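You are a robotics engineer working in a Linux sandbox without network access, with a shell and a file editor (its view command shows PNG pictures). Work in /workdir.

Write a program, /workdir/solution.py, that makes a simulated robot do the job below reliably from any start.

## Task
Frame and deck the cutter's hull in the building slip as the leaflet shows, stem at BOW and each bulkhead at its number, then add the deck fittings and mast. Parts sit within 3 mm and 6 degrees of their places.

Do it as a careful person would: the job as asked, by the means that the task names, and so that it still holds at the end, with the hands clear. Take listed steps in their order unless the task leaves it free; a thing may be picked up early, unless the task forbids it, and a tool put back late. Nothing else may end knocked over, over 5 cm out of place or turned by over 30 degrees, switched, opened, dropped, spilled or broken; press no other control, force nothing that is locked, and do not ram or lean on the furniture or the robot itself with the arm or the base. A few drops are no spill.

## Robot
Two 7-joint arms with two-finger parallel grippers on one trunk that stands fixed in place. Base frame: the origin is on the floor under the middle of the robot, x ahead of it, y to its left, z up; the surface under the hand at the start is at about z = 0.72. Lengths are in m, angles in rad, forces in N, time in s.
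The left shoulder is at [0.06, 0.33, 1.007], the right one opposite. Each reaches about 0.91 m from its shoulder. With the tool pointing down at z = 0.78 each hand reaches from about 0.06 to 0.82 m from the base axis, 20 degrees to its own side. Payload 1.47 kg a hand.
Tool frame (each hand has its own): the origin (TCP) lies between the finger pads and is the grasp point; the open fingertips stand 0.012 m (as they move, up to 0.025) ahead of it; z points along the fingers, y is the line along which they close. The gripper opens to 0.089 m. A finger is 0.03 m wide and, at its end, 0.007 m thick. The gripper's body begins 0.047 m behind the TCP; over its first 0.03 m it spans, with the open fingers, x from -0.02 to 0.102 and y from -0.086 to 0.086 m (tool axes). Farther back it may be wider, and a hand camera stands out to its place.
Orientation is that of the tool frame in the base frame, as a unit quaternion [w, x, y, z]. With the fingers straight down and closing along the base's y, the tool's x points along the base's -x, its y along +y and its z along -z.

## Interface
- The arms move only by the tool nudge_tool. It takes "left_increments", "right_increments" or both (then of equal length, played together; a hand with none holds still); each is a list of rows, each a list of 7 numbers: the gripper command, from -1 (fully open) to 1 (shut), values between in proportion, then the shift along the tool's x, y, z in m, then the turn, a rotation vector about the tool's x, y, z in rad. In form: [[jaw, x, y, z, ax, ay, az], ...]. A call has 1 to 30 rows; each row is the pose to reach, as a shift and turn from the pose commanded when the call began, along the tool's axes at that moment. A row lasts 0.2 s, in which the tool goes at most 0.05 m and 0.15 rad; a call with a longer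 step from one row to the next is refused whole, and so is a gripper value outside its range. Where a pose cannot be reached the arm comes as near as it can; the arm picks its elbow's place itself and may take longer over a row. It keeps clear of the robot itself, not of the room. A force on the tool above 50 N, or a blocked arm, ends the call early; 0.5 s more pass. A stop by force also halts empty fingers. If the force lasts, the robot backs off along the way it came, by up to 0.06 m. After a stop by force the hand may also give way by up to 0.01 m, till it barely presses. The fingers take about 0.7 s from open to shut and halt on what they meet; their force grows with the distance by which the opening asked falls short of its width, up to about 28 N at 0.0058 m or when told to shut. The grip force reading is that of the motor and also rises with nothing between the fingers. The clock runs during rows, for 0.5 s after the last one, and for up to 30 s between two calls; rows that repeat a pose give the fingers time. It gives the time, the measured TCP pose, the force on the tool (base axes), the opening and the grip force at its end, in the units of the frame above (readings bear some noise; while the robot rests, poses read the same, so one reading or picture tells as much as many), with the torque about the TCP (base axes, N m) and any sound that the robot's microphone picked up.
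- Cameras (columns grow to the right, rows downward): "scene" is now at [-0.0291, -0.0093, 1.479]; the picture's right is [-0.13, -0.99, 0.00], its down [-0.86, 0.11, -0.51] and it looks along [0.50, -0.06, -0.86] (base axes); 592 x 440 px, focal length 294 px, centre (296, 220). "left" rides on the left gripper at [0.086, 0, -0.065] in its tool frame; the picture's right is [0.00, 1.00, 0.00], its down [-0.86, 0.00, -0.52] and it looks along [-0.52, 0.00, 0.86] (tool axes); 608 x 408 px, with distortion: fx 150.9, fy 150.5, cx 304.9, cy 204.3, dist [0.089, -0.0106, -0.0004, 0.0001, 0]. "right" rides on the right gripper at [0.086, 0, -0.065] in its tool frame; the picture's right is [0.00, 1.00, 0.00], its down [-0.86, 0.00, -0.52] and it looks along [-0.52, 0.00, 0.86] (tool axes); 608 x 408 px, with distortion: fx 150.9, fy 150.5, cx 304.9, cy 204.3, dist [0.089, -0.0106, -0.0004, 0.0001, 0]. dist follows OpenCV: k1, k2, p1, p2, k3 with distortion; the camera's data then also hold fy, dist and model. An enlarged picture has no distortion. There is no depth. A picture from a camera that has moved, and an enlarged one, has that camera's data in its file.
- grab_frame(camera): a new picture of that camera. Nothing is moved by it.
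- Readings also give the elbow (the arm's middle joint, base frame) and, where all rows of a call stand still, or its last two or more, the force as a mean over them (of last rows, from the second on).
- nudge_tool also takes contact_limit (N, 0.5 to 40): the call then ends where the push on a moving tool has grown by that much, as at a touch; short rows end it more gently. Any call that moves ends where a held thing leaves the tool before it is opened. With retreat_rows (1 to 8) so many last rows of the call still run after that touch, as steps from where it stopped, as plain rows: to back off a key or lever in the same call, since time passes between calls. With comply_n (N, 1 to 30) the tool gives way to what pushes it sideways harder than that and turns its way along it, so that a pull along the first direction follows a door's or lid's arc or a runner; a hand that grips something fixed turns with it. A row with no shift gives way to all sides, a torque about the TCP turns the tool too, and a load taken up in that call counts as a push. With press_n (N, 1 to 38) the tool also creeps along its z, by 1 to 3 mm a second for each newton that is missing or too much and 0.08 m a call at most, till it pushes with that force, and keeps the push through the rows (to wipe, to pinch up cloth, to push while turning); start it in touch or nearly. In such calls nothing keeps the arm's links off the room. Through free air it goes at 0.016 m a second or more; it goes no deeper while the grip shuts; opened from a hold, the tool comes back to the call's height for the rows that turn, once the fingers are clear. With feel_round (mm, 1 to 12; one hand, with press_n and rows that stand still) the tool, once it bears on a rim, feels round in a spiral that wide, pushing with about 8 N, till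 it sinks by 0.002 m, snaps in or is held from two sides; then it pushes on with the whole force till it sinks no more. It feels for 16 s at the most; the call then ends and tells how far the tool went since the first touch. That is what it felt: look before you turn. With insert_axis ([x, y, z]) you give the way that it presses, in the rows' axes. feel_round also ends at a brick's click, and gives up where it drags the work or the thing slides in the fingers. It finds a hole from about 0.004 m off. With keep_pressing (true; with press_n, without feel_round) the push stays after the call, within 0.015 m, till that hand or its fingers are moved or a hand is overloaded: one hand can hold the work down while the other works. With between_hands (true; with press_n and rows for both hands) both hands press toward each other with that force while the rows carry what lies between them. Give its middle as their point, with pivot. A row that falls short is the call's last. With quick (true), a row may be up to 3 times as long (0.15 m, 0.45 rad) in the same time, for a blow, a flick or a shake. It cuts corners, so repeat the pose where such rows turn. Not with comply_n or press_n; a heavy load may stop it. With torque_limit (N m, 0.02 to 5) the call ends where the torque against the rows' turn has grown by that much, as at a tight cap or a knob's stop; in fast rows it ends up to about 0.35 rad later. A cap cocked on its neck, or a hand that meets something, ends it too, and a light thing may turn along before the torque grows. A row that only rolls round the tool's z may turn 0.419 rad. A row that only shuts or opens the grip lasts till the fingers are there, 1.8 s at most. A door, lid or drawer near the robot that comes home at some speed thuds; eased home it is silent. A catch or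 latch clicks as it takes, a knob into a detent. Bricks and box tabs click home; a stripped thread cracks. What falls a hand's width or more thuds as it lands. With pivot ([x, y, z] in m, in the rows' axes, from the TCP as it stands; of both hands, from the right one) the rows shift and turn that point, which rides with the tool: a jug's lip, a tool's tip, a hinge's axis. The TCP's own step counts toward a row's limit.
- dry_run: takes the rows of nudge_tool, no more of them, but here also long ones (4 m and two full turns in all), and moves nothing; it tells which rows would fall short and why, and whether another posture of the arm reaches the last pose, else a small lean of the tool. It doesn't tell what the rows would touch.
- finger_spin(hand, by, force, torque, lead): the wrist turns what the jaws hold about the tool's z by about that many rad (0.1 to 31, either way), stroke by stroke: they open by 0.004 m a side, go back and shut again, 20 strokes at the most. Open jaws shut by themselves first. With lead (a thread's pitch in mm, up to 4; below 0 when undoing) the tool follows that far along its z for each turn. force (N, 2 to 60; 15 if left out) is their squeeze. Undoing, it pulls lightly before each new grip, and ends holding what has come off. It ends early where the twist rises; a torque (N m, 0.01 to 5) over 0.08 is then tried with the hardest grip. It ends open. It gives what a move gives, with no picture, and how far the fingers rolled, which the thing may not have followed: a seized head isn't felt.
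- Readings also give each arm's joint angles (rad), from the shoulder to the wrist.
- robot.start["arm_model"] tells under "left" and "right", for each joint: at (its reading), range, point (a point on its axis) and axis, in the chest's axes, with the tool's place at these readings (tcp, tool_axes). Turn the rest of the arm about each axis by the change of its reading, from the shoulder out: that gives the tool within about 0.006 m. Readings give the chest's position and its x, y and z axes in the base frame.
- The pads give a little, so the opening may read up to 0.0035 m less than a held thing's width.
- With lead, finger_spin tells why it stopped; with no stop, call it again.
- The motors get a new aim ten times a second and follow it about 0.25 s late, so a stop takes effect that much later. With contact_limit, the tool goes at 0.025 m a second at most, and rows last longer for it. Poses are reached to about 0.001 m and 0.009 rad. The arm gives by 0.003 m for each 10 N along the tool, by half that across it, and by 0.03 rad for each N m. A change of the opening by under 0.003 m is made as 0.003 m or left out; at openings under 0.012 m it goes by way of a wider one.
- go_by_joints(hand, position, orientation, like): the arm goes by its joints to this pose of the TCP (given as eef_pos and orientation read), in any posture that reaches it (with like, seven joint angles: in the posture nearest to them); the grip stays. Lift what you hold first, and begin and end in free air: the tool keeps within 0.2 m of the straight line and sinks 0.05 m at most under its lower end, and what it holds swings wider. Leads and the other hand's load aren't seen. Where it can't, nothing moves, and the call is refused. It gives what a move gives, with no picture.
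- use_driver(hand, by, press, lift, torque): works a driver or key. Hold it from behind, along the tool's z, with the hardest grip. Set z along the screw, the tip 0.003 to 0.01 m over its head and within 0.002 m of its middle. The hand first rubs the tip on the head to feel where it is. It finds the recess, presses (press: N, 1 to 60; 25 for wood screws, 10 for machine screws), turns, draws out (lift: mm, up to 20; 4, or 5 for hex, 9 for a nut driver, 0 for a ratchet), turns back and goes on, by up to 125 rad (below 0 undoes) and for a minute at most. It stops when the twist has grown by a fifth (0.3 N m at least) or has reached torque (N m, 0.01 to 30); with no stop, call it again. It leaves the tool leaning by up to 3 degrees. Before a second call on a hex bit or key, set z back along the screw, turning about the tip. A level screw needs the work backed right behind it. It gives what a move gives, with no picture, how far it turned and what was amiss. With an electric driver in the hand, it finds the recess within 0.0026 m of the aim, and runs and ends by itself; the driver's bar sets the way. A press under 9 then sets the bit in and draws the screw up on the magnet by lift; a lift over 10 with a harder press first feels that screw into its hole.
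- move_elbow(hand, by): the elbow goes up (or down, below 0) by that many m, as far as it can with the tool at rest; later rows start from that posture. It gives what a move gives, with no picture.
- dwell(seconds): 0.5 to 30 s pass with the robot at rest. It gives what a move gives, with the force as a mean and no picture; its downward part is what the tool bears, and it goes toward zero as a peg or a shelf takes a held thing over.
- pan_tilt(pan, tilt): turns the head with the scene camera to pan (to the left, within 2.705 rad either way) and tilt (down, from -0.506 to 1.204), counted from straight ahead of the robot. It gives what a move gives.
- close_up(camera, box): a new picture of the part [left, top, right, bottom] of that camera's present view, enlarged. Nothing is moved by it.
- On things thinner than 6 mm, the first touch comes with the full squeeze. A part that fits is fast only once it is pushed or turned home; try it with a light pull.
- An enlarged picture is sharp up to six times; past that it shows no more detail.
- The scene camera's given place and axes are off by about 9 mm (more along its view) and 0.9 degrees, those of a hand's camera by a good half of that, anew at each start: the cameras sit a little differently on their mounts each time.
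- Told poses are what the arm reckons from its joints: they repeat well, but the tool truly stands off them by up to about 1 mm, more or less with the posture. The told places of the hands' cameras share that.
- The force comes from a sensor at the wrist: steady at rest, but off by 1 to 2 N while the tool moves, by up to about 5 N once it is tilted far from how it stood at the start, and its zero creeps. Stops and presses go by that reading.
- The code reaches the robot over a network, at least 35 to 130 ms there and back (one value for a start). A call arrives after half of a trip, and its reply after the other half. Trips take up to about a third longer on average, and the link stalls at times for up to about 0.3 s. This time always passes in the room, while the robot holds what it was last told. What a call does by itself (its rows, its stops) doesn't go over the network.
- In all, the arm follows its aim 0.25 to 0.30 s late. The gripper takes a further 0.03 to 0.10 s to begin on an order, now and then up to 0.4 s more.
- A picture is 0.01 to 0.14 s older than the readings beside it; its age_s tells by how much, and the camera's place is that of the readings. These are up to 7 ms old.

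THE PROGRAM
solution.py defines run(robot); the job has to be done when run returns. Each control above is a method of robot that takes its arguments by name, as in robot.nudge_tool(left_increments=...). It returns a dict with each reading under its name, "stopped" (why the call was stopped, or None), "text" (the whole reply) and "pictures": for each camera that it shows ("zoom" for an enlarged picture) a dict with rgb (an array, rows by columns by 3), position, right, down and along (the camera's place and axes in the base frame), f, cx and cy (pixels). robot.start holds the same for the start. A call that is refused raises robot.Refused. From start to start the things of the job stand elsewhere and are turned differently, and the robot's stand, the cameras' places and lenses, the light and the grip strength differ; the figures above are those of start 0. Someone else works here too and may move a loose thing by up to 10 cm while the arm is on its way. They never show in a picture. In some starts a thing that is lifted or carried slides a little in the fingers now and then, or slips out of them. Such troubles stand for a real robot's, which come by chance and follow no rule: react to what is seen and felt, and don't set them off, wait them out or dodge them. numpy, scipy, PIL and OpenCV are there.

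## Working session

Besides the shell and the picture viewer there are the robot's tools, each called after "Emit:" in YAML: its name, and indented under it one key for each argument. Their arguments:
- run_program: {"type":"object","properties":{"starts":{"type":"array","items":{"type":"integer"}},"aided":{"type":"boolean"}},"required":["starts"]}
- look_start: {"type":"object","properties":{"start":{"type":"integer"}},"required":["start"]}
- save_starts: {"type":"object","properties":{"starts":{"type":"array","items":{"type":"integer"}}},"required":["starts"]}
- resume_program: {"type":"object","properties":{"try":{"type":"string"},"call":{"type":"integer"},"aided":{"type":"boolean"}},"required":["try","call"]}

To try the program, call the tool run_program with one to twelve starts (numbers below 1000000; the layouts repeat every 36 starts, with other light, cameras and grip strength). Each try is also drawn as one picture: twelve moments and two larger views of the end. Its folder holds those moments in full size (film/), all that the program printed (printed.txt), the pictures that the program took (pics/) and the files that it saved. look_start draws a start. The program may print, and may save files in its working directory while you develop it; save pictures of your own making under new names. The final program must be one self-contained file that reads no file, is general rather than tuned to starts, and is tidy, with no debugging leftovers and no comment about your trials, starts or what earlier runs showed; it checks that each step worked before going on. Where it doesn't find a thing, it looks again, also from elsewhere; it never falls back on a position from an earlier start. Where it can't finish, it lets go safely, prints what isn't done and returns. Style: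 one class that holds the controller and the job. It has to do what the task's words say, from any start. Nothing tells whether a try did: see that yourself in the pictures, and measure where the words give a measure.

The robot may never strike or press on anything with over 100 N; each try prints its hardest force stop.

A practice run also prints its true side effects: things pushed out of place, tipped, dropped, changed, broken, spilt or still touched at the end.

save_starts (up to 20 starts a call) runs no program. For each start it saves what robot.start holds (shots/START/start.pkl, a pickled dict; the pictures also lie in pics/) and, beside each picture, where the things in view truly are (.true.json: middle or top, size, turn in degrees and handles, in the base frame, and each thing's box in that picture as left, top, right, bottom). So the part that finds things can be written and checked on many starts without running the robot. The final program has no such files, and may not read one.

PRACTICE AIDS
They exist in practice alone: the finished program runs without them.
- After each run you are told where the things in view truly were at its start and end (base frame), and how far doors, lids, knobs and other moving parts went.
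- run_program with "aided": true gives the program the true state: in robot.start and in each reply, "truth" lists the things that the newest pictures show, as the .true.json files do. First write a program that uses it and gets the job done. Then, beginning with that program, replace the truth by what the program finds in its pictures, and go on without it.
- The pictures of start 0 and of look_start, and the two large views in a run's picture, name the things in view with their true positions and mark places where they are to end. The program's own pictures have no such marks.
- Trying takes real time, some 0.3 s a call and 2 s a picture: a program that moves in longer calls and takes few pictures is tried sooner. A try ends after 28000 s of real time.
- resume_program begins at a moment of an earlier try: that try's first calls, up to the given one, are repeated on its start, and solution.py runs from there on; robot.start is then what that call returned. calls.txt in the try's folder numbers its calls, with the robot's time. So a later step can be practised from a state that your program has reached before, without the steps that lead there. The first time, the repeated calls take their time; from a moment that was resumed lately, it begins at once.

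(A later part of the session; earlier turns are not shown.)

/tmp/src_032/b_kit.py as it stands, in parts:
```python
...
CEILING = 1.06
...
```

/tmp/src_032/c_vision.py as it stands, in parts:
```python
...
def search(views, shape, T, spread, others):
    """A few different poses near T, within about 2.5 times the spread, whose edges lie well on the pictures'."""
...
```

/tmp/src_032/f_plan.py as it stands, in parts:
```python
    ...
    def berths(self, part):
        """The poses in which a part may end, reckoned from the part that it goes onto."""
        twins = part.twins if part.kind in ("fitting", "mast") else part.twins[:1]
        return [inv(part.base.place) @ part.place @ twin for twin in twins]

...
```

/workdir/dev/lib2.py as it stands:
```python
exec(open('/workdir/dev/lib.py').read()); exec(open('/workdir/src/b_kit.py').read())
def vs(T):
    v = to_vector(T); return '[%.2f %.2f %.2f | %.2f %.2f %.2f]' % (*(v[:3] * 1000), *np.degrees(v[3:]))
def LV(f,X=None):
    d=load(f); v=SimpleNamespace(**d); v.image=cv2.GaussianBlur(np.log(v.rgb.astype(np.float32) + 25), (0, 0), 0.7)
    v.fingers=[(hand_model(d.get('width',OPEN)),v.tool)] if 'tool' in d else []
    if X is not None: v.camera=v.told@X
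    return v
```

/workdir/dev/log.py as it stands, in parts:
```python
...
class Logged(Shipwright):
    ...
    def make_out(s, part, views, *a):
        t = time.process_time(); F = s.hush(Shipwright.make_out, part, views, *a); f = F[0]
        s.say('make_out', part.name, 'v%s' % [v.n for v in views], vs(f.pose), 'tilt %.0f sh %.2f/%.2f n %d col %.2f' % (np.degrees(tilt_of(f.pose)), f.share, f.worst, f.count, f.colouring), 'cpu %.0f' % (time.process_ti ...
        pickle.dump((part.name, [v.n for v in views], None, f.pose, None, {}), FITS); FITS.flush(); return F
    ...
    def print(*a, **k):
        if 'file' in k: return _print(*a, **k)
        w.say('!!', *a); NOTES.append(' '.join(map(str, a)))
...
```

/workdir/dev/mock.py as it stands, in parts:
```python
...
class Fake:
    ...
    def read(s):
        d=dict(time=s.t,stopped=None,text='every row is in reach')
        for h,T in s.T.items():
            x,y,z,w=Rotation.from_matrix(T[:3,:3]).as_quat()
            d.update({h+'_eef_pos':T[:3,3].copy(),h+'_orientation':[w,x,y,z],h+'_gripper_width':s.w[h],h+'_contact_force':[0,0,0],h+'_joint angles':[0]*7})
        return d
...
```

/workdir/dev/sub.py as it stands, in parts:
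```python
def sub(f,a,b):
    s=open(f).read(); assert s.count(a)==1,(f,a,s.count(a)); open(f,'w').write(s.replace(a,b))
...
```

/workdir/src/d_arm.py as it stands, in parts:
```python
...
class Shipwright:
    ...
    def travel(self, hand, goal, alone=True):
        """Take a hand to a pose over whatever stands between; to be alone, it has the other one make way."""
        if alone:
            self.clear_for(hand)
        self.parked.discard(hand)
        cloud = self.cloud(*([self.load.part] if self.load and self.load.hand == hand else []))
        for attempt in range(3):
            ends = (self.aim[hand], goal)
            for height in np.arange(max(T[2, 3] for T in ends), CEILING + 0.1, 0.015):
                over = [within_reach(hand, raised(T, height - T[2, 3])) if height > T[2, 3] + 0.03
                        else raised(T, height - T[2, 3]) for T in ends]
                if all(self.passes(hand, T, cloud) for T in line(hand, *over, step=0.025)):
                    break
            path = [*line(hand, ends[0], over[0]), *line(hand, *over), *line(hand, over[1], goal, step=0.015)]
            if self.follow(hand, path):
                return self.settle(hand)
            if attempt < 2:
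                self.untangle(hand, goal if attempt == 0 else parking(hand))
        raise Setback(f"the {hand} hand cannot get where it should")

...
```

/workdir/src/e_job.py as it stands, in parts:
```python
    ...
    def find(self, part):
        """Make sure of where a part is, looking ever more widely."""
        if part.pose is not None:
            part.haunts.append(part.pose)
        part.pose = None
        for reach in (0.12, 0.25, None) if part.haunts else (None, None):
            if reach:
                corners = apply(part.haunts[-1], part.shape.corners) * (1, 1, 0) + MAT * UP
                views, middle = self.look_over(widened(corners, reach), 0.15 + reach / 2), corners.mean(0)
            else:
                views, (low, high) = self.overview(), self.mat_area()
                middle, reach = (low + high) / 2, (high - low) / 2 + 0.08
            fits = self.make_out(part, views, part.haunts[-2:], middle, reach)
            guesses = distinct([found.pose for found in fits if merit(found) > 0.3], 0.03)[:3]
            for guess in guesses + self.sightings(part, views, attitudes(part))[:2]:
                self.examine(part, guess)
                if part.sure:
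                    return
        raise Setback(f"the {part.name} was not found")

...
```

```bash
cd /workdir && head -20 src/a_geom.py; cat dev/sub.py; cat dev/log.py | head -60; ls runs | tail -14
```

```text
from contextlib import suppress
from functools import cache
from itertools import islice, product
from types import SimpleNamespace

import cv2
import numpy as np
from scipy.optimize import least_squares
from scipy.spatial import KDTree
from scipy.spatial.distance import cdist
from scipy.spatial.transform import Rotation

MM = 0.001
DEG = np.pi / 180
UP = np.array([0.0, 0.0, 1.0])


# ---------------------------------------------------------------- poses

def pose(position=(0, 0, 0), rotation=None):
def sub(f,a,b):
    s=open(f).read(); assert s.count(a)==1,(f,a,s.count(a)); open(f,'w').write(s.replace(a,b))
def cut(f,a,b,new):
    s=open(f).read(); assert s.count(a)==1,(f,a,s.count(a)); i=s.index(a); j=s.index(b,i+1) if b else len(s); open(f,'w').write(s[:i]+new+s[j:])
A,B,V,C,D,E,F,G=['/workdir/src/'+n+'.py' for n in 'a_geom b_kit c_vision c_with_scan d_arm e_job f_plan g_hand'.split()]; L='/workdir/dev/log.py'


# ---- development wrapper: logs and pictures
import pickle, time, traceback, sys
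np.set_printoptions(suppress=True, linewidth=200, precision=4, legacy='1.25')
def vs(T):
    v = to_vector(T); return '[%.2f %.2f %.2f | %.2f %.2f %.2f]' % (*(v[:3] * 1000), *np.degrees(v[3:]))
LOG = open('log.txt', 'w')
class Spy:
    """counts calls"""
    def __init__(s, robot): s._r = robot; s.n = 0; s.start = robot.start; s.Refused = robot.Refused; s.truth = None
    def __getattr__(s, name):
        f = getattr(s._r, name)
        def g(**k):
            try: r = s.last = f(**k)
            except s.Refused as e: _print('REFUSED', name, str(e)[:300], file=LOG, flush=True); raise
            s.n += 1
            if r.get('truth'): s.truth = r['truth']
            return r
        return g
class Logged(Shipwright):
    npic = 0
    def say(s, *a): print('%4d %6.1f' % (s.robot.n, s.state['time']), *a, file=LOG, flush=True)
    def follow(s, hand, path, **o):
        try:
            ok = Shipwright.follow(s, hand, path, **o)
        finally:
            st = s.state
            if st['stopped']: s.say('   STOP', hand, st['stopped'][:75], 'F', s.force(hand), 'w', s.width(hand))
            if 'sound' in st['text'] or 'thud' in st['text']: s.say('   TEXT', [l for l in st['text'].split('\n') if 'sound' in l or 'thud' in l])
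        if not ok and not s.state['stopped']: s.say('   SHORT', hand, vs(inv(path[-1]) @ s.tool(hand)), vs(path[-1]), s.state[hand + '_joint angles'], [l for l in s.state['text'].split('\n') if 'row' in l or 'reach' in l])
        return ok
    def picture(s, hand, points, margin=0.006):
        v = Shipwright.picture(s, hand, points, margin); s.npic += 1; v.n = s.npic; v.hand = hand; v.width = s.width(hand); v.items = []
        d = {k: x for k, x in vars(v).items() if k not in ('image', 'fingers', 'maps', 'items', 'masked')}
        d['rgb'] = cv2.imencode('.jpg', v.rgb, [1, 97, cv2.IMWRITE_JPEG_SAMPLING_FACTOR, cv2.IMWRITE_JPEG_SAMPLING_FACTOR_444])[1]
        d['poses'] = {p.name: p.pose for p in [s.slip, *s.parts]}; d['mat'] = s.mat.get(hand); d['hands'] = [(s.width(h), s.tool(h)) for h in SHOULDERS]
        pickle.dump(d, open('v%03d.pkl' % v.n, 'wb'))
        return v
    quiet = False
    def refit(s, part, views, doubt, guess=None, **more):
        g = part.pose if guess is None else guess
        f = Shipwright.refit(s, part, views, doubt, guess, **more)
        if not s.quiet:
            s.say('   fit', part.name, 'v%s' % [v.n for v in views], 'd', vs(inv(g) @ f.pose), 'sh %.2f/%.2f n %d' % (f.share, f.worst, f.count), 'sd', ' '.join('%.2f' % x for x in np.sqrt(np.diag(f.covariance)) / ([MM] * 3 + [DEG] * 3)))
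            pickle.dump((part.name, [v.n for v in views], g, f.pose, doubt, more), FITS); FITS.flush()
        return f
    def sight_base(s, part, views, guess, doubt=None, pivot=None):
        f = Shipwright.sight_base(s, part, views, guess, doubt, pivot)
        s.say('   base', part.base.name, 'v%s' % [v.n for v in views], 'd', vs(inv(guess) @ f.pose), 'sh %.2f/%.2f n %d' % (f.share, f.worst, f.count), 'sd', ' '.join('%.2f' % x for x in np.sqrt(np.diag(f.covariance)) / ([MM] * 3 + [DEG] * 3)))
        pickle.dump((part.base.name, [v.n for v in views], guess, f.pose, doubt, {'base_of': part.name}), FITS); FITS.flush(); return f
    def hush(s, f, *a):
        q, s.quiet = s.quiet, True
        try: return f(s, *a)
        finally: s.quiet = q
    def calibrate(s, hand): s.hush(Shipwright.calibrate, hand); s.say('calibrated', hand, vs(s.correction[hand]), vs(s.slip.pose))
    def recognise(s, part, views): s.hush(Shipwright.recognise, part, views)
    def settle_on(s, part, T): Shipwright.settle_on(s, part, T); s.say('found', part.name, vs(part.pose))
    def make_out(s, part, views, *a):
        t = time.process_time(); F = s.hush(Shipwright.make_out, part, views, *a); f = F[0]
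031_start82
031_start83
032_start12
032_start15
032_start17
032_start23
032_start26
032_start29
032_start3
032_start32
032_start35
032_start5
032_start8
032_start9
```

```bash
cd /workdir && python3 - <<'E'
exec(open('dev/sub.py').read())
sub(D,"""            for height in np.arange(max(T[2, 3] for T in ends), CEILING + 0.1, 0.015):
""","""            top = max(T[2, 3] for T in ends)
            for height in [top, *np.arange(top + 0.015, CEILING + 0.1, 0.015)]:
""")
sub(E,"""        part.pose = None
        for reach in""","""        part.pose = None
        berth = [part.base.pose @ self.berths(part)[0]] if part.base.done else []
        for reach in""")
sub(E,"self.make_out(part, views, part.haunts[-2:], middle, reach)","self.make_out(part, views, part.haunts[-2:] + berth, middle, reach)")
E
sed -n 221,240p src/c_with_scan.py; grep -n "def colouring" -A14 src/c_with_scan.py; sed -n 60,140p dev/log.py; ls dev | tr '\n' ' '
```

```text
        corners = extremes @ turns.transpose(0, 2, 1) + places[:, None]
        while len(order) and len(leaders) < most:
            leaders.append(order[0])
            order = order[np.linalg.norm(corners[order] - corners[order[0]], axis=2).mean(1) > apart]
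        copies = np.repeat(leaders, 100 if step else 1)
        jitter = random.normal(size=(len(copies), 6)) * random.random((len(copies), 6)) * loosely(shape, step)
        jitter[::100] = 0
        centres = places[copies] + turns[copies] @ middle + jitter[:, :3] * MM
        turns = turns[copies] @ Rotation.from_rotvec(jitter[:, 3:] * DEG).as_matrix()
        places = centres - turns @ middle
    return [pose(place, rotation) for place, rotation in zip(places, turns)]


def colouring(views, shape, T, others):
    """How well the pictures have a model's colours where it would show."""
    index = np.flatnonzero(shape.hues >= 0)
    index = np.random.default_rng(0).choice(index, 600)
    points, agreement = apply(T, shape.skin[index]), [np.zeros(5)]
    for view in views:
        pixels = project(view, points)[0]
234:def colouring(views, shape, T, others):
235-    """How well the pictures have a model's colours where it would show."""
236-    index = np.flatnonzero(shape.hues >= 0)
237-    index = np.random.default_rng(0).choice(index, 600)
238-    points, agreement = apply(T, shape.skin[index]), [np.zeros(5)]
239-    for view in views:
240-        pixels = project(view, points)[0]
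241-        shown = in_picture(view, pixels, 0) & ~hidden(points, view.camera[:3, 3], [(shape, T), *others, *view.fingers])
242-        column, row = np.round(pixels[shown]).astype(int).T
243-        agreement.append(view.maps[shape.hues[index[shown]], row, column])
244-    return np.concatenate(agreement).mean()
245-
246-
247-def beam_match(views, shape, T):
248-    """How sharply the red top edge of a frame ends where its model's does."""
        t = time.process_time(); F = s.hush(Shipwright.make_out, part, views, *a); f = F[0]
        s.say('make_out', part.name, 'v%s' % [v.n for v in views], vs(f.pose), 'tilt %.0f sh %.2f/%.2f n %d col %.2f' % (np.degrees(tilt_of(f.pose)), f.share, f.worst, f.count, f.colouring), 'cpu %.0f' % (time.process_time() - t))
        pickle.dump((part.name, [v.n for v in views], None, f.pose, None, {}), FITS); FITS.flush(); return F
    def can_reach(s, hand, *goals):
        r = Shipwright.can_reach(s, hand, *goals)
        if not r: s.say('   cannot reach', hand, vs(goals[-1]), 'ease %.3f' % ease(hand, goals[-1]), s.robot.last['text'][:260].replace('\n', ' '))
        return r
    def plan(s, part):
        t = time.process_time(); r = Shipwright.plan(s, part); grips, berth = r
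        if not grips: s.say('NOPLAN', part.name, vs(inv(s.slip.pose) @ part.pose)); return r
        s.say('PLAN', part.name, *[h + ' ' + vs(o.pose) for h, o in grips], 'leans %.0f %.0f' % tuple(180 - np.degrees(tilt_of(T @ g[1].pose)) for T, g in ((part.pose, grips[0]), (part.base.pose @ berth, grips[-1]))), 'cpu %.1f' % (time.process_time() - t)); return r
    def drag(s, part):
        T = part.pose; t = time.process_time(); Shipwright.drag(s, part); s.say('DRAG', part.name, (part.pose - T)[:3, 3] * 1000, 'lean %.0f' % (180 - np.degrees(tilt_of(s.aim[s.busy]))), 'cpu %.0f' % (time.process_time() - t))
    def meet(s, hand, hold):
        Shipwright.meet(s, hand, hold); T = s.load.part.pose; s.say('MEET', vs(T), 'leans %.0f %.0f' % tuple(180 - np.degrees(tilt_of(T @ P)) for P in (inv(s.load.held), hold.pose)))
    def close_on(s, hand, width):
        r = Shipwright.close_on(s, hand, width); r or s.say('   missed', 'want %.1f got %.1f' % (width * 1000, s.width(hand) * 1000), 'F', s.force(hand)); return r
    def seize(s, part, hand, hold, *a):
        r = Shipwright.seize(s, part, hand, hold, *a); s.say('   seized', part.name, hand, 'w %.1f' % (r.width * 1000), 'F', s.force(hand)); return r
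    def creep(s, hand, goal, limit, step=0.002):
        r = Shipwright.creep(s, hand, goal, limit, step); s.say('   creep left %.2f' % (r * 1000), 'F', s.force(hand), 'w %.1f' % (s.width(hand) * 1000)); return r
    def check(s, part, hand, berth):
        Shipwright.check(s, part, hand, berth); s.say('CHECK', part.name, part.done, vs(inv(part.base.pose @ berth) @ part.pose))
    def follow_slip(s):
        T = s.slip.pose; t = time.process_time(); S = s.parts[0].stood; s.hush(Shipwright.follow_slip); s.say('BOARD', vs(inv(T) @ s.slip.pose), 'mat too' * (S is not s.parts[0].stood), 'v%d' % s.npic, 'cpu %.0f' % (time.process_time() - t))
    def review(s, part, views):
        was = [p for p in s.parts if p.sure]; s.hush(Shipwright.review, part, views); s.say('REVIEW unsure', [p.name for p in was if not p.sure])
    def reset_posture(s, hand, goal):
        a = s.state[hand + '_joint angles']; t = s.state['time']; Shipwright.reset_posture(s, hand, goal); s.say('   reset', hand, np.round(a, 1), np.round(s.state[hand + '_joint angles'], 1), '%.1fs' % (s.state['time'] - t))
    def true_up(s): s.say('===== true up'); s.dump(); Shipwright.true_up(s)
    def install(s, part):
        s.say('=====', part.name, *[np.round(s.state[h + '_joint angles'], 1) for h in SHOULDERS]); s.load or s.dump(); Shipwright.install(s, part)
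    def dump(s):
        keys = ('pose', 'sure', 'done', 'haunts', 'stood')
        pickle.dump(dict(parts={p.name: {k: getattr(p, k) for k in keys} for p in [s.slip, *s.parts]}, **{k: getattr(s, k) for k in ('aim', 'opening', 'correction', 'mat', 'busy', 'parked')}), open('state%04d.pkl' % s.robot.n, 'wb'))
    def restore(s, file):
        d = pickle.load(open(file, 'rb'))
        for p in [s.slip, *s.parts]: vars(p).update(d['parts'][p.name])
        del d['parts']; vars(s).update(d)
NOTES = []
FITS = open('fits.pkl', 'wb')
_print = print
def run(robot):
    global print
    w = Logged(Spy(robot))
    def print(*a, **k):
        if 'file' in k: return _print(*a, **k)
        w.say('!!', *a); NOTES.append(' '.join(map(str, a)))
    try: main(w)
    except Setback as e: print('GAVE UP', e)
    except Exception: print(traceback.format_exc()[-500:])
    _print(' '.join(NOTES)[-600:]); _print('done', sum(p.done for p in w.parts), 'calls', w.robot.n, 'time', w.state['time'], 'cpu', round(time.process_time()))
def main(w): w.build()
def restore_text(s, text):
    import base64, zlib
    d = pickle.loads(zlib.decompress(base64.b64decode(text)))
    for p in [s.slip, *s.parts]: vars(p).update(d['parts'][p.name])
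    del d['parts']; vars(s).update(d)
Logged.restore_text = restore_text
base.py cal.pkl crop.py dbg.py e1.py e10.py e11.py e12.py e2.py e3.py e4.py e5.py e6.py e7.py e8.py e9.py first.py geo.py gridcal.py lib.py lib2.py lint.py log.py mock.py mont.py ortho.py pnp.py replay.py shapes0.py show.py st.sh state.py sub.py t1.py t10.py t11.py t12.py t13.py t14.py t15.py t16.py t17.py t18.py t19.py t2.py t20.py t21.py t22.py t23.py t24.py t25.py t26.py t27.py t28.py t29.py t3.py t30.py t31.py t32.py t33.py t34.py t35.py t36.py t37.py t38.py t39.py t4.py t40.py t41.py t42.py t43.py t44.py t45.py t46.py t47.py t48.py t49.py t5.py t50.py t51.py t52.py t53.py t54.py t55.py t56.py t57.py t58.py t59.py t6.py t7.py t8.py t9.py 
```

```bash
cd /workdir && grep -n "mast" runs/032_start5/log.txt | cut -c1-200 | tail -50; cat dev/show.py | head -40
```

```text
580:1524 2952.2 NOPLAN mast [65.88 1.33 202.57 | 159.39 82.32 -1.82]
583:1532 2982.2 DRAG mast [-28.  -8.   0.] lean 1 cpu 2
584:1532 2982.2 ===== mast [-0.6 -0.5  0.1  2.3  0.1  1.3 -0.5] [-0.1 -0.4  0.1  2.2  0.1  1.3 -0. ]
586:1553 3018.9 make_out mast v[304, 305, 306] [432.56 -307.98 954.00 | 99.58 144.09 5.78] tilt 174 sh 0.70/0.59 n 217 col 0.87 cpu 9
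587:1562 3043.1 make_out mast v[307, 308, 309] [434.35 -310.62 952.67 | 100.37 145.58 7.30] tilt 174 sh 0.62/0.58 n 261 col 0.70 cpu 7
588:1562 3043.1    fit mast v[307, 308, 309] d [2.01 1.92 3.54 | 1.28 -1.28 -0.34] sh 0.65/0.63 n 256 sd 0.07 0.06 0.42 0.04 0.05 2.56
589:1562 3043.1 found mast [435.74 -307.93 949.34 | -10.27 175.23 0.40]
591:1562 3043.1 NOPLAN mast [66.33 -11.01 204.68 | -132.35 117.46 5.17]
593:1570 3073.4 DRAG mast [30.  -0.2  0. ] lean 0 cpu 2
594:1570 3073.4 ===== mast [-0.6 -0.5  0.1  2.3  0.1  1.3 -0.5] [-0.2 -0.2  0.2  2.   0.   1.3  0. ]
596:1591 3109.2 make_out mast v[313, 314, 315] [464.32 -308.72 940.97 | 13.16 -175.22 -1.87] tilt 176 sh 0.80/0.81 n 150 col 0.92 cpu 8
597:1600 3133.0 make_out mast v[316, 317, 318] [463.53 -310.16 934.82 | 21.05 -175.04 -4.16] tilt 175 sh 0.68/0.58 n 132 col 0.78 cpu 7
598:1600 3133.0    fit mast v[316, 317, 318] d [0.02 0.15 1.20 | 0.06 0.02 1.92] sh 0.67/0.55 n 130 sd 0.04 0.08 1.71 0.10 0.05 2.47
599:1609 3155.8 make_out mast v[319, 320, 321] [455.51 -305.04 820.95 | 3.17 3.19 49.74] tilt 4 sh 0.53/0.50 n 294 col 0.61 cpu 7
600:1609 3155.8    fit mast v[319, 320, 321] d [0.13 0.14 -0.17 | 0.12 -0.02 -0.08] sh 0.54/0.49 n 292 sd 0.19 0.16 0.12 0.07 0.08 2.59
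601:1619 3180.6 make_out mast v[322, 323, 324] [668.78 -392.98 724.59 | -3.90 -26.75 -146.97] tilt 20 sh 0.47/0.17 n 189 col 0.11 cpu 7
602:1619 3180.6    fit mast v[322, 323, 324] d [0.73 -1.64 -0.46 | -0.33 -0.44 -1.87] sh 0.41/0.17 n 191 sd 0.17 0.31 0.11 0.13 0.07 2.37
603:1630 3204.8 make_out mast v[325, 326, 327] [469.92 -314.08 954.05 | 134.43 -116.39 -11.59] tilt 172 sh 0.68/0.58 n 108 col 0.88 cpu 7
604:1630 3204.8    fit mast v[325, 326, 327] d [-3.11 1.10 0.02 | 0.43 1.39 -2.12] sh 0.73/0.68 n 110 sd 0.19 0.10 0.16 0.05 0.09 2.39
605:1642 3230.1 make_out mast v[328, 329, 330] [450.51 -306.43 767.79 | 5.64 1.94 124.02] tilt 5 sh 0.73/0.72 n 301 col 0.89 cpu 7
606:1652 3253.2 make_out mast v[331, 332, 333] [450.72 -305.69 766.57 | 5.51 1.73 121.43] tilt 5 sh 0.70/0.65 n 276 col 0.94 cpu 8
607:1652 3253.2    fit mast v[331, 332, 333] d [-0.10 0.05 -0.00 | 0.02 0.03 -2.39] sh 0.70/0.64 n 276 sd 0.18 0.12 0.11 0.05 0.07 2.45
608:1652 3253.2 found mast [450.72 -305.80 766.56 | 0.28 4.75 -15.87]
610:1654 3253.2 PLAN mast right [-0.00 0.00 162.79 | 127.28 127.28 0.00] leans 5 0 cpu 2.9
611:1660 3273.1    fit mast v[334, 335] d [-0.18 0.60 0.55 | 0.11 0.11 -1.73] sh 0.75/0.72 n 204 sd 0.07 0.10 0.08 0.04 0.03 2.10
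613:1664 3280.4    seized mast right w 9.0 F [ 0.   0.3 -0.2]
617:1674 3295.6    fit mast v[336, 337] d [0.21 -0.69 -0.46 | -0.14 -0.21 -0.13] sh 0.72/0.71 n 194 sd 0.08 0.14 0.14 0.09 0.04 1.00
618:1674 3295.6    fit mast v[336, 337] d [0.20 -0.61 -0.54 | -0.09 -0.20 -0.13] sh 0.71/0.69 n 194 sd 0.08 0.14 0.15 0.09 0.04 1.00
619:1674 3295.6    fit mast v[336, 337] d [1.68 -3.01 -0.77 | -0.92 -0.73 -0.06] sh 0.56/0.38 n 194 sd 0.09 0.15 0.22 0.10 0.04 0.70
620:1674 3295.6    fit mast v[336, 337] d [1.38 -4.08 -1.59 | -1.04 -0.60 -0.03] sh 0.56/0.38 n 194 sd 0.10 0.15 0.21 0.10 0.04 0.70
621:1674 3295.6    fit mast v[336, 337] d [0.00 6.06 1.40 | 1.60 0.03 0.08] sh 0.66/0.50 n 192 sd 0.07 0.15 0.16 0.10 0.03 0.70
622:1674 3295.6    fit mast v[336, 337] d [0.19 4.74 -0.25 | 1.72 -0.21 -0.05] sh 0.75/0.76 n 194 sd 0.08 0.13 0.14 0.09 0.04 0.70
623:1674 3295.6    fit mast v[336, 337] d [0.20 -0.68 -0.45 | -0.14 -0.21 -0.05] sh 0.75/0.75 n 194 sd 0.08 0.13 0.14 0.09 0.04 0.70
624:1674 3295.6    fit mast v[336, 337] d [0.20 -6.25 -0.43 | -2.08 -0.20 -0.07] sh 0.71/0.71 n 194 sd 0.08 0.14 0.14 0.09 0.04 0.70
625:1674 3295.6    fit mast v[336, 337] d [0.16 -11.11 1.35 | -3.64 -0.17 -0.09] sh 0.67/0.73 n 194 sd 0.08 0.14 0.14 0.10 0.04 0.70
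626:1674 3295.6    fit mast v[336, 337] d [-1.38 -2.33 -1.10 | -0.38 0.61 0.02] sh 0.53/0.49 n 194 sd 0.10 0.14 0.13 0.10 0.04 0.70
627:1674 3295.6    fit mast v[336, 337] d [-2.84 5.32 0.95 | 1.12 1.20 -0.02] sh 0.48/0.39 n 183 sd 0.11 0.15 0.14 0.11 0.05 0.70
630:1678 3299.9    fit mast v[338, 339] d [0.06 0.38 -0.02 | 0.15 -0.03 -0.10] sh 0.72/0.73 n 194 sd 0.08 0.13 0.14 0.09 0.04 1.00
631:1678 3299.9    fit mast v[338, 339] d [0.05 0.32 0.00 | 0.12 -0.02 -0.11] sh 0.72/0.73 n 194 sd 0.08 0.14 0.15 0.09 0.03 1.00
632:1678 3299.9    fit mast v[338, 339] d [0.86 6.00 1.61 | 1.60 -0.32 -0.09] sh 0.55/0.41 n 193 sd 0.09 0.14 0.20 0.10 0.04 0.70
633:1678 3299.9    fit mast v[338, 339] d [0.29 4.61 0.75 | 1.39 -0.10 -0.02] sh 0.63/0.60 n 194 sd 0.08 0.13 0.18 0.09 0.04 0.70
634:1678 3299.9    fit mast v[338, 339] d [0.07 7.19 1.90 | 1.92 -0.04 -0.03] sh 0.69/0.55 n 192 sd 0.07 0.14 0.16 0.09 0.03 0.70
635:1678 3299.9    fit mast v[338, 339] d [0.02 5.89 0.20 | 2.07 -0.00 -0.04] sh 0.74/0.74 n 194 sd 0.08 0.13 0.14 0.09 0.03 0.70
636:1678 3299.9    fit mast v[338, 339] d [0.06 0.37 -0.04 | 0.15 -0.03 -0.05] sh 0.73/0.73 n 194 sd 0.08 0.13 0.14 0.09 0.04 0.70
637:1678 3299.9    fit mast v[338, 339] d [0.06 -5.10 -0.06 | -1.73 -0.02 -0.06] sh 0.72/0.73 n 194 sd 0.08 0.13 0.14 0.09 0.04 0.70
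638:1678 3299.9    fit mast v[338, 339] d [0.06 -10.48 2.13 | -3.62 -0.02 -0.06] sh 0.70/0.72 n 192 sd 0.08 0.14 0.14 0.09 0.03 0.70
639:1678 3299.9    fit mast v[338, 339] d [-1.76 -0.10 0.27 | -0.13 0.92 0.10] sh 0.54/0.43 n 192 sd 0.10 0.15 0.13 0.11 0.04 0.70
640:1678 3299.9    fit mast v[338, 339] d [-2.44 3.13 0.22 | 0.95 1.19 0.04] sh 0.52/0.43 n 184 sd 0.11 0.14 0.12 0.10 0.05 0.70
643:1694 3331.0    fit mast v[340, 341] d [0.05 -0.45 0.62 | -0.39 -0.16 1.29] sh 0.88/0.88 n 224 sd 0.07 0.09 0.07 0.04 0.03 2.01
644:1694 3331.0 CHECK mast True [0.00 0.00 0.00 | 0.00 0.00 0.00]
# show.py rundir cols n1 n2 ... : views with the fits made on them
exec(open('/workdir/dev/lib2.py').read())
def view_of(d,n):
    x=load(f'{d}/v{int(n):03d}.pkl'); x['rgb']=cv2.imdecode(x['rgb'],1); v=SimpleNamespace(**x)
    v.image=cv2.GaussianBlur(np.log(v.rgb.astype(np.float32) + 25), (0, 0), 0.7); v.fingers=[(hand_model(a),b) for a,b in x.get('hands',[(v.width,v.tool)])]; v.masked=[]; v.n=int(n); return v
def fits_of(d):
    f=open(d+'/fits.pkl','rb'); L=[]
    while True:
        try: L.append(pickle.load(f))
        except EOFError: return L
SL=new_part("slip", slip_model(), (0, 0, 0), None, [], rest=16, entry=0, caught=0, twins=1); P={p.name:p for p in [SL,*sum(leaflet(SL),[])]}
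if __name__=='__main__':
    d=glob.glob('/workdir/runs/'+sys.argv[1])[0]; F=fits_of(d); L=[]
    for n in sys.argv[3:]:
        raw=n.startswith('r'); n=int(n.lstrip('r')); v=view_of(d,n)
        last={f[0]:f[3] for f in F if n in f[1]} if not raw else {}
        im=draw(v,[(P[k].shape,T) for k,T in last.items()],[(P[k].shape,T) for k,T in v.poses.items() if T is not None and k not in last])
        cv2.putText(im,str(n),(4,16),0,.55,(0,255,255),1); L.append(im)
    sheet(L,'m',int(sys.argv[2]))
```

```bash
cd /workdir && cat dev/t49.py; python3 dev/t49.py 031; python3 dev/t49.py 032; for d in runs/032_start*; do echo $d; awk '/===== mast/{m=1} m&&/creep|CHECK|!!/' $d/log.txt | tail -8 | cut -c1-110; done | head -130
```

```text
# t49.py run : one line for each dropped part
import sys,glob,re
for d in sorted(glob.glob('/workdir/runs/%s_start*'%sys.argv[1]),key=lambda s:int(s.split('start')[1])):
    cur=None; rec={}
    for l in open(d+'/log.txt'):
        m=re.match(r'\s*(\d+)\s+[\d.]+\s+(.*)',l)
        if not m: continue
        t=m[2]
        if t.startswith('====='): cur=t[6:].split('[')[0].strip(); rec.setdefault(cur,[]); continue
        if cur is None: continue
        k={'DROP':'*','NOPLAN':'n','DRAG':'D','MEET':'h','LOST':' LOST'}.get(t.split()[0])
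        if t.startswith('CHECK'): k='+' if 'True' in t else 'x'
        if t.startswith('!!'):
            k=next((c for w,c in (('slipped','s'),('turned','t'),('not get to','g'),('not close','c'),('not found','?'),('no way','N'),('not go in','i'),('not where','w'),('cannot meet','M'),('cannot get','R')) if w in t),'!')
        if k: rec[cur].append(k)
    print(d.split('_')[-1],'; '.join('%s %s'%(k.replace('bulkhead ','b').replace(' stringer','')[:5],''.join(v).replace('*s','*')) for k,v in rec.items() if ''.join(v) not in('+','')))
start72 true  !
start73 compa w+; true  !
start74 true  !
start75 windl h+; true  !
start76 true  !
start77 b9 ss+; starb ix+; true  !
start78 true  !
start79 true  !
start80 b5 R+; grati c+; true  !
start81 true  !
start82 b6 s+; true  !
start83 true  !
start3 keel x+; b3 *h+; b4 *+; b5 *+; b8 *+; port *+; windl h+; compa *h+
start5 b1 *+; b2 *+; b6 *h+; b7 *ch+; b8 *+; windl *+; mast *nDnD+
start8 keel *sh+; b4 s+; b6 *+; b7 s+; b8 s+; port *+; aft d *+; grati *+; skyli *+
start9 b2 *sh+; b3 *+; b4 *h+; b5 *gch+; b7 sh+; starb *+; aft d ts+; fore  sts+; windl c*+; grati *+; skyli t*+; mast *h+
start12 b3 *+; b7 *s+; windl *+; compa *+
start15 b2 hx+; b3 *cch+; b5 h+; b6 *+; b7 *+; b9 *h+; aft d *+; fore  *+; windl hh+; grati ss+; skyli *+
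start17 b3 *h+; b9 *h+; trans *h+; starb *+; windl *+; skyli *h+
start23 keel *hx+; b1 *+; b3 *h+; b9 *h+; trans *h+; port *s+; fore  *+; skyli *+
start26 b2 *h+; b3 *h+; b7 *h+; b9 *+; aft d *+; fore  *+; skyli *+
start29 keel *+; b6 *+; b7 *+; b8 *+; trans *whgh+; compa *+
start32 keel x+; b3 *csccc LOST; b9 *+; starb c*!
start35 b2 *ch+; b4 *h+; b5 *+; b6 *nDh+; b7 *h+; port *x+; starb *+; grati *+; mast *+
runs/032_start12
1257 2332.5    creep left 0.41 F [0.2 0.4 1.3] w 24.4
1259 2336.1    creep left 0.70 F [-0.3  0.3  0.8] w 8.4
1276 2360.6    creep left 0.44 F [-0.2  0.3  2.2] w 8.4
1287 2379.4 CHECK mast True [0.00 0.00 0.00 | 0.00 0.00 0.00]
runs/032_start15
1816 3468.8    creep left 0.22 F [ 0.4 -0.2 -1.6] w 24.4
1818 3472.0    creep left 0.47 F [ 0.2 -0.2 -2.3] w 8.5
1833 3497.1    creep left 0.75 F [ 0.5 -0.3 -1.2] w 8.5
1845 3517.3 CHECK mast True [0.00 0.00 0.00 | 0.00 0.00 0.00]
runs/032_start17
1596 3156.3    creep left 0.34 F [ 0.1 -0.6  0.2] w 24.5
1598 3160.1    creep left 0.69 F [ 0.3 -0.7 -0.1] w 8.4
1613 3186.6    creep left 1.06 F [ 0.4 -0.4  1.7] w 8.4
1626 3211.2 CHECK mast True [0.00 0.00 0.00 | 0.00 0.00 0.00]
runs/032_start23
1607 3043.9    creep left 0.50 F [-0.2 -0.6  0.3] w 24.3
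1609 3047.5    creep left 1.53 F [0.  0.3 0.4] w 8.4
1626 3071.5    creep left 0.12 F [-0.3 -0.6  0.3] w 8.0
1637 3090.3 CHECK mast True [0.00 0.00 0.00 | 0.00 0.00 0.00]
runs/032_start26
1468 2841.6    creep left 0.24 F [-0.7 -0.6 -0.4] w 24.4
1470 2845.1    creep left 0.37 F [-0.6 -1.  -0.8] w 8.4
1485 2868.3    creep left 0.21 F [-0.6 -0.9 -0.3] w 8.4
1495 2886.3 CHECK mast True [0.00 0.00 0.00 | 0.00 0.00 0.00]
runs/032_start29
1656 3212.7    creep left 0.89 F [-1.   2.  -1.2] w 24.4
1658 3215.9    creep left 0.47 F [-0.6  1.9 -1.6] w 8.1
1677 3242.4    creep left 0.69 F [-1.1  1.9 -1.6] w 8.1
1688 3261.6 CHECK mast True [0.00 0.00 0.00 | 0.00 0.00 0.00]
runs/032_start3
1457 2679.1    creep left 0.75 F [0.8 0.7 0.9] w 23.8
1459 2682.3    creep left 1.21 F [0.9 0.5 1. ] w 7.9
1477 2708.8    creep left 0.58 F [0.7 0.7 1. ] w 7.9
1488 2727.9 CHECK mast True [0.00 0.00 0.00 | 0.00 0.00 0.00]
runs/032_start32
runs/032_start35
1870 3660.9    creep left 0.39 F [-0.8 -1.6  0.1] w 24.3
1873 3665.9 !! Setback: the mast slipped from the fingers.
1919 3762.1    creep left 0.15 F [-1.  -1.7 -0.2] w 23.6
1921 3765.7    creep left 0.30 F [-1.  -1.3 -0.5] w 8.0
1938 3792.6    creep left 0.37 F [-1.1 -1.6 -0.2] w 8.0
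1950 3815.2 CHECK mast True [0.00 0.00 0.00 | 0.00 0.00 0.00]
runs/032_start5
1491 2885.8    creep left 0.24 F [ 0.1  0.5 -0.2] w 8.3
1493 2890.1 !! Setback: the mast slipped from the fingers.
1529 2976.1    creep left 1.83 F [0.1 0.  0.4] w 0.0
1567 3067.3    creep left 0.63 F [-0.2  0.7  0.2] w 0.0
1663 3279.2    creep left 0.93 F [ 0.1  0.2 -0.2] w 25.0
1665 3282.9    creep left 0.10 F [ 0.3  0.  -0.5] w 9.0
1681 3309.5    creep left 0.54 F [ 0.4 -0.3 -0.3] w 9.0
1694 3331.0 CHECK mast True [0.00 0.00 0.00 | 0.00 0.00 0.00]
runs/032_start8
1570 3084.8    creep left 0.40 F [-1.2  1.5 -0.6] w 23.9
1572 3088.1    creep left 1.00 F [-0.7  1.6 -0.8] w 8.5
1590 3113.9    creep left 0.47 F [-1.3  1.7 -0.3] w 8.5
1600 3132.0 CHECK mast True [0.00 0.00 0.00 | 0.00 0.00 0.00]
runs/032_start9
1931 3999.9    creep left 0.82 F [-0.8  0.8  0.5] w 24.7
1933 4003.3    creep left 0.40 F [-0.7  0.7  0.1] w 8.4
1935 4007.0 !! Setback: the mast slipped from the fingers.
1983 4119.1    creep left 1.87 F [-1.2  0.6  5. ] w 23.6
1985 4122.7    creep left 0.61 F [-0.8  0.5  0.3] w 9.9
2000 4145.9    creep left 0.40 F [-1.   1.4  1.1] w 23.6
2022 4186.7    creep left 0.65 F [-0.9  1.2  1. ] w 8.4
2035 4209.2 CHECK mast True [0.00 0.00 0.00 | 0.00 0.00 0.00]
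```

```bash
cd /workdir && cat > dev/t60.py <<'E'
import glob,re,numpy as np,itertools
rows=[]
for d in sorted(glob.glob('/workdir/runs/032_start*')):
    L=open(d+'/log.txt').read().split('\n'); P=[]
    for i,l in enumerate(L):
        m=re.match(r'\s*(\d+)\s+[\d.]+\s+fit (.*) v(\[.*?\]) d \[(.*?)\] sh ([\d.]+)/([\d.]+) n (\d+)',l)
        if m: P.append((m[2],m[3],np.array(m[4].replace('|','').split(),float),float(m[5]),float(m[6]),i))
    for k,g in itertools.groupby(P,key=lambda p:p[:2]):
        g=list(g)
        if len(g) in (11,12):
            a=max(g[:-9],key=lambda p:p[3]); b=max(g[-9:],key=lambda p:p[3])
            dd=a[2]-b[2]
            if b[3]>=a[3] and (np.linalg.norm(dd[:3])>0.7 or np.linalg.norm(dd[3:])>0.7):
                nxt=[l[12:60] for l in L[g[-1][5]+1:g[-1][5]+40] if re.search('creep|CHECK|!!',l)][:3]
                print(d[-7:],k,'%.2f/%.2f -> %.2f/%.2f'%(a[3],a[4],b[3],b[4]),a[2],b[2],[n[:22] for n in nxt])
            rows.append(k[0])
import collections; print(collections.Counter(rows))
E
python3 dev/t60.py | cut -c1-260
```

```text
start12 ('keel', '[39, 40]') 0.83/0.79 -> 0.85/0.82 [-0.02  0.18 -0.07 -0.01 -0.07  0.34] [ 2.28  0.22 -0.37 -0.   -2.02  0.37] ['   creep left 0.44 F [', 'CHECK keel True [0.00 ', '   creep left 0.67 F [']
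start12 ('fore deck', '[186, 187]') 0.87/0.77 -> 0.89/0.79 [-0.16 -0.82 -0.31  0.6  -0.02 -0.27] [-0.92 -0.82 -2.68  0.6   1.97 -0.29] ['   creep left 0.52 F [', 'CHECK fore deck True [', '   creep left 0.25 F [']
start12 ('companion', '[240, 241]') 0.84/0.79 -> 0.87/0.82 [ 0.02 -0.02  0.02  0.18 -0.13  0.03] [-1.1  -0.01  0.02  0.16  1.87  0.07] ['   creep left 0.11 F [', 'CHECK companion True [', '   creep left 0.41 F [']
start15 ('bulkhead 2', '[59, 60]') 0.88/0.73 -> 0.93/0.89 [-0.01  0.22  0.06  0.21  0.    0.08] [ 0.01 -0.48 -2.53 -3.58 -0.09  0.1 ] ['   creep left 0.71 F [', 'CHECK bulkhead 2 False', '   creep left 0.77 F [']
start15 ('bulkhead 3', '[119, 120]') 0.90/0.79 -> 0.91/0.79 [-0.07  0.05  0.29  0.04  0.32  0.03] [-0.05 -0.11  2.22 -3.89  0.33  0.05] ['   creep left 0.67 F [', 'CHECK bulkhead 3 True ', '   creep left 0.64 F [']
start15 ('bulkhead 8', '[172, 173]') 0.88/0.78 -> 0.90/0.81 [ 0.02  0.15 -0.08 -0.08 -0.13  0.05] [ 0.06 -0.13 -1.9  -3.99 -0.06  0.11] ['   creep left 7.04 F [', '   creep left 7.14 F [', 'CHECK bulkhead 8 True ']
start15 ('port stringer', '[207, 208]') 0.78/0.71 -> 0.79/0.69 [1.49 0.09 1.22 0.76 0.36 0.41] [ 0.6  -0.02  1.87  0.63  2.28  0.28] ['   creep left 7.50 F [', '   creep left 8.30 F [', '   creep left 0.59 F [']
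start15 ('starboard stringer', '[215, 216]') 0.79/0.60 -> 0.79/0.61 [-0.3  -0.14 -5.76 -0.13  1.36  0.09] [ 0.1  -0.14 -1.15 -0.18 -0.66  0.09] ['   creep left 0.73 F [', 'CHECK starboard string', '   creep left 0.80 F [']
start15 ('companion', '[326, 327]') 0.87/0.74 -> 0.87/0.74 [ 0.21 -0.46 -0.24 -0.24  0.12 -0.48] [ 1.22 -0.43 -0.34 -0.17 -1.85 -0.43] ['   creep left 0.42 F [', 'CHECK companion True [', '   creep left 0.22 F [']
start15 ('companion', '[328, 329]') 0.90/0.79 -> 0.90/0.79 [-0.06  0.16  0.02  0.69  0.08  0.27] [-1.06  0.15  0.17  0.67  2.04  0.26] ['   creep left 0.42 F [', 'CHECK companion True [', '   creep left 0.22 F [']
start15 ('mast', '[334, 335]') 0.82/0.72 -> 0.82/0.76 [-0.06  0.55  1.13  0.1   0.25  0.23] [-3.27 -3.71  0.65 -1.57  1.1  -0.01] ['   creep left 0.75 F [', 'CHECK mast True [0.00 ']
start15 ('mast', '[336, 337]') 0.78/0.69 -> 0.78/0.72 [-0.07 -0.14 -0.02 -0.05  0.03  0.12] [-3.99 -4.01 -0.28 -1.42  1.42  0.22] ['   creep left 0.75 F [', 'CHECK mast True [0.00 ']
start17 ('bulkhead 3', '[80, 81]') 0.92/0.79 -> 0.92/0.80 [ 0.6  -0.53 -0.16 -0.17  0.28  0.12] [ 1.13 -1.86 -0.15 -0.17  0.26  4.09] ['   creep left 0.58 F [', '   creep left 0.59 F [', 'CHECK bulkhead 3 True ']
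start17 ('transom', '[166, 167]') 0.83/0.79 -> 0.88/0.86 [-0.03 -0.32 -0.05  0.41 -0.2  -0.07] [-0.01 -0.05  1.81  4.23 -0.05 -0.08] ['   creep left 25.93 F ', '   creep left 23.63 F ', '   creep left 23.93 F ']
start17 ('port stringer', '[172, 173]') 0.93/0.78 -> 0.94/0.80 [ 0.58  0.27 -0.32  1.25  0.23  0.05] [-0.62  0.26  1.03  1.22  4.21 -0.02] ['   creep left 0.19 F [', 'CHECK port stringer Tr', '   creep left 0.60 F [']
start17 ('aft deck', '[199, 200]') 0.81/0.63 -> 0.81/0.63 [ 0.1  -0.25 -1.01  0.28 -0.09 -0.18] [-0.6  -0.25  0.05  0.27  1.87 -0.24] ['   creep left 0.76 F [', 'CHECK aft deck True [0', '   creep left 0.55 F [']
start17 ('aft deck', '[201, 202]') 0.78/0.54 -> 0.78/0.55 [ 0.51 -0.36 -0.13  0.17 -0.15  0.03] [-0.17 -0.36  0.91  0.15  1.82  0.  ] ['   creep left 0.76 F [', 'CHECK aft deck True [0', '   creep left 0.55 F [']
start17 ('skylight', '[273, 274]') 0.85/0.74 -> 0.86/0.75 [ 0.84 -0.04  0.51  0.33 -1.17 -0.07] [ 1.86 -0.04  0.57  0.32 -3.1  -0.07] ['   creep left 0.71 F [', 'CHECK skylight True [0', '   creep left 0.68 F [']
start23 ('keel', '[50, 51]') 0.84/0.79 -> 0.84/0.80 [ 0.44 -0.47  0.44  0.16  0.15  0.3 ] [-0.17  0.37  0.43  0.07  0.17 -1.69] ['   creep left 1.00 F [', '   creep left 2.74 F [', '   creep left 2.72 F [']
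start23 ('keel', '[52, 53]') 0.82/0.76 -> 0.82/0.75 [-0.6   0.42  1.08  0.18 -0.24 -0.13] [ 1.68  0.41  2.32  0.18 -2.22 -0.11] ['   creep left 2.74 F [', '   creep left 2.72 F [', '   creep left 2.87 F [']
start23 ('keel', '[54, 55]') 0.82/0.69 -> 0.82/0.70 [-0.02 -0.4  -0.33 -0.39  0.16  0.05] [ 4.53 -0.35  2.17 -0.37 -3.8   0.09] ['   creep left 2.74 F [', '   creep left 2.72 F [', '   creep left 2.87 F [']
start23 ('transom', '[191, 192]') 0.87/0.75 -> 0.93/0.90 [-0.    0.11 -0.6   0.12  1.5  -1.01] [ 0.34  0.02 -0.53  0.08 -0.22 -0.16] ['   creep left 0.71 F [', '   creep left 0.13 F [', 'CHECK transom True [0.']
start26 ('keel', '[41, 42]') 0.83/0.70 -> 0.84/0.71 [-0.28 -0.13  2.15 -0.19  0.23  0.02] [-2.38 -0.05  2.47 -0.13  2.19  0.  ] ['   creep left 1.62 F [', 'CHECK keel True [0.00 ', '   creep left 0.15 F [']
start26 ('port stringer', '[185, 186]') 0.78/0.64 -> 0.79/0.67 [ 0.02  0.42 -0.71  0.87 -0.19 -0.35] [ 0.67  0.41 -1.35  0.8  -2.2  -0.33] ['   creep left 0.27 F [', 'CHECK port stringer Tr', '   creep left 0.30 F [']
start26 ('port stringer', '[187, 188]') 0.86/0.80 -> 0.86/0.81 [-0.18  0.   -0.47  0.25  0.01 -0.03] [ 0.5  -0.   -1.15  0.27 -1.97  0.02] ['   creep left 0.27 F [', 'CHECK port stringer Tr', '   creep left 0.30 F [']
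start26 ('starboard stringer', '[193, 194]') 0.78/0.65 -> 0.79/0.65 [ 0.73 -0.41  0.95  0.27 -0.17 -0.2 ] [ 0.06 -0.42 -3.68  0.33  1.81 -0.22] ['   creep left 0.36 F [', 'CHECK starboard string', '   creep left 0.26 F [']
start26 ('fore deck', '[233, 234]') 0.85/0.75 -> 0.86/0.76 [ 0.12  0.07 -0.35 -0.1   0.45  0.07] [ 1.32  0.04  4.5  -0.06 -3.52  0.06] ['   creep left 0.53 F [', 'CHECK fore deck True [', '   creep left 0.78 F [']
_start3 ('windlass', '[230, 231]') 0.85/0.65 -> 0.87/0.69 [ 0.03  0.45  0.08 -1.05 -0.36 -0.28] [ 0.19  0.45  0.62 -1.04  1.41 -0.23] ['   creep left 0.26 F [', '   creep left 0.62 F [', 'CHECK windlass True [0']
start32 ('keel', '[41, 42]') 0.87/0.76 -> 0.88/0.78 [ 0.09  0.1   0.48  0.04 -0.19 -0.01] [ 2.33  0.1   0.19  0.02 -2.16  0.02] ['   creep left 4.80 F [', '   creep left 5.17 F [', 'CHECK keel False [-0.7']
start32 ('keel', '[50, 51]') 0.86/0.77 -> 0.86/0.77 [-0.39  0.21  0.61  0.21 -0.17 -0.04] [-2.64  0.21 -0.59  0.22  1.81 -0.05] ['   creep left 0.30 F [', 'CHECK keel True [0.00 ', '   creep left 0.62 F [']
start32 ('keel', '[52, 53]') 0.88/0.80 -> 0.88/0.79 [ 0.09 -0.12  0.02 -0.15 -0.02  0.01] [-2.18 -0.13 -1.13 -0.15  1.96 -0.  ] ['   creep left 0.30 F [', 'CHECK keel True [0.00 ', '   creep left 0.62 F [']
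start32 ('port stringer', '[201, 202]') 0.80/0.66 -> 0.80/0.68 [ 0.85  0.2  -0.13  0.61 -0.34 -0.13] [-0.38  0.21  1.22  0.63  3.64 -0.16] ['   creep left 0.64 F [', 'CHECK port stringer Tr', '   creep left 0.71 F [']
start32 ('port stringer', '[203, 204]') 0.85/0.80 -> 0.86/0.77 [-0.3   0.07 -0.42  0.71 -0.16 -0.03] [-1.54  0.1   0.95  0.72  3.82 -0.12] ['   creep left 0.64 F [', 'CHECK port stringer Tr', '   creep left 0.71 F [']
_start5 ('keel', '[59, 60]') 0.81/0.70 -> 0.82/0.74 [-0.86  0.2   1.54  0.02  0.11  0.32] [-3.18  0.09  1.98 -0.06  2.09  0.29] ['   creep left 0.59 F [', 'CHECK keel True [0.00 ', '   creep left 0.53 F [']
_start5 ('transom', '[211, 212]') 0.90/0.72 -> 0.98/0.97 [ 0.1  -0.29 -0.25  0.06  0.11 -0.26] [ 0.27 -0.33 -0.29  0.07  0.51 -0.86] ['   creep left 0.45 F [', 'CHECK transom True [0.', '   creep left 0.65 F [']
_start5 ('companion', '[286, 287]') 0.81/0.78 -> 0.82/0.77 [-0.03 -0.08 -0.27 -0.12  0.73  0.19] [ 1.03 -0.08 -0.59 -0.2  -1.15  0.19] ['   creep left 0.38 F [', 'CHECK companion True [', '   creep left 0.61 F [']
_start5 ('mast', '[336, 337]') 0.72/0.71 -> 0.75/0.76 [ 0.21 -0.69 -0.46 -0.14 -0.21 -0.13] [ 0.19  4.74 -0.25  1.72 -0.21 -0.05] ['   creep left 0.54 F [', 'CHECK mast True [0.00 ']
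_start5 ('mast', '[338, 339]') 0.72/0.73 -> 0.74/0.74 [ 0.06  0.38 -0.02  0.15 -0.03 -0.1 ] [ 0.02  5.89  0.2   2.07 -0.   -0.04] ['   creep left 0.54 F [', 'CHECK mast True [0.00 ']
_start8 ('starboard stringer', '[217, 218]') 0.86/0.75 -> 0.87/0.78 [-0.    0.22  0.79  0.27 -0.21  0.17] [ 0.38  0.24  5.44  0.28 -2.17  0.18] ['   creep left 0.46 F [', 'CHECK starboard string', '   creep left 0.19 F [']
_start8 ('companion', '[298, 299]') 0.81/0.75 -> 0.83/0.79 [-0.36 -0.49  0.13  0.54  0.01  0.32] [-1.35 -0.14  0.14  0.54  2.02  0.55] ['   creep left 0.73 F [', 'CHECK companion True [', '   creep left 0.40 F [']
_start9 ('keel', '[41, 42]') 0.86/0.69 -> 0.88/0.76 [ 0.09  0.36  0.11  0.34 -0.14 -0.08] [-5.58  0.35  1.01  0.37  3.81 -0.11] ['   creep left 0.87 F [', 'CHECK keel True [0.00 ', '   creep left 0.40 F [']
_start9 ('bulkhead 6', '[178, 179]') 0.90/0.80 -> 0.90/0.82 [ 0.06 -0.12  0.02  0.08 -0.03  0.05] [ 0.05 -0.23  0.92 -1.89 -0.04  0.03] ['   creep left 0.59 F [', 'CHECK bulkhead 6 True ', '   creep left 0.75 F [']
_start9 ('bulkhead 8', '[207, 208]') 0.84/0.74 -> 0.89/0.83 [-0.01  0.1   0.18 -0.07  0.07  0.1 ] [ 0.    0.24 -0.7   1.9   0.01  0.22] ['   creep left 0.16 F [', 'CHECK bulkhead 8 True ', '   creep left 0.20 F [']
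_start9 ('transom', '[223, 224]') 0.86/0.73 -> 0.98/0.99 [-0.33 -0.07 -0.26 -0.09  0.22  0.7 ] [-0.03 -0.19  0.79 -1.95  0.17  0.05] ['   creep left 24.04 F ', '   creep left 23.73 F ', '   creep left 23.64 F ']
_start9 ('port stringer', '[229, 230]') 0.86/0.78 -> 0.88/0.84 [-0.42  0.57  0.33  1.47 -0.22 -0.29] [ 0.44  0.23  1.19  0.82  1.9  -0.09] ['   creep left 0.36 F [', 'CHECK port stringer Tr', '   creep left 0.52 F [']
_start9 ('port stringer', '[231, 232]') 0.85/0.80 -> 0.85/0.80 [-1.18  0.23 -0.46  1.01 -0.04 -0.16] [-1.81  0.23  0.25  1.    1.95 -0.2 ] ['   creep left 0.36 F [', 'CHECK port stringer Tr', '   creep left 0.52 F [']
_start9 ('starboard stringer', '[248, 249]') 0.77/0.63 -> 0.83/0.74 [-0.28  0.07  0.36  0.14  0.07  0.05] [-1.33  0.07 -9.03  0.16  3.91  0.03] ['   creep left 0.60 F [', 'CHECK starboard string', '   creep left 0.37 F [']
_start9 ('starboard stringer', '[250, 251]') 0.90/0.79 -> 0.90/0.78 [-0.36  0.1  -0.18  1.02  0.07  0.02] [ 0.13  0.12  4.44  1.   -1.92  0.04] ['   creep left 0.60 F [', 'CHECK starboard string', '   creep left 0.37 F [']
_start9 ('mast', '[394, 395]') 0.85/0.78 -> 0.85/0.79 [-0.75  0.56  0.91 -0.01  0.02  0.62] [ 3.2  -3.39  0.93 -1.41 -1.36  0.32] ['   creep left 0.65 F [', 'CHECK mast True [0.00 ']
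_start9 ('mast', '[396, 397]') 0.84/0.80 -> 0.84/0.78 [-0.02 -0.04 -0.09  0.02  0.04  0.  ] [ 3.93 -4.01 -0.08 -1.37 -1.35  0.35] ['   creep left 0.65 F [', 'CHECK mast True [0.00 ']
Counter({'keel': 11, 'port stringer': 9, 'starboard stringer': 7, 'mast': 6, 'companion': 5, 'transom': 4, 'bulkhead 9': 3, 'fore deck': 2, 'bulkhead 2': 2, 'bulkhead 3': 2, 'bulkhead 8': 2, 'aft deck': 2, 'skylight': 1, 'windlass': 1, 'bulkhead 6': 1, 'bulkhe
```

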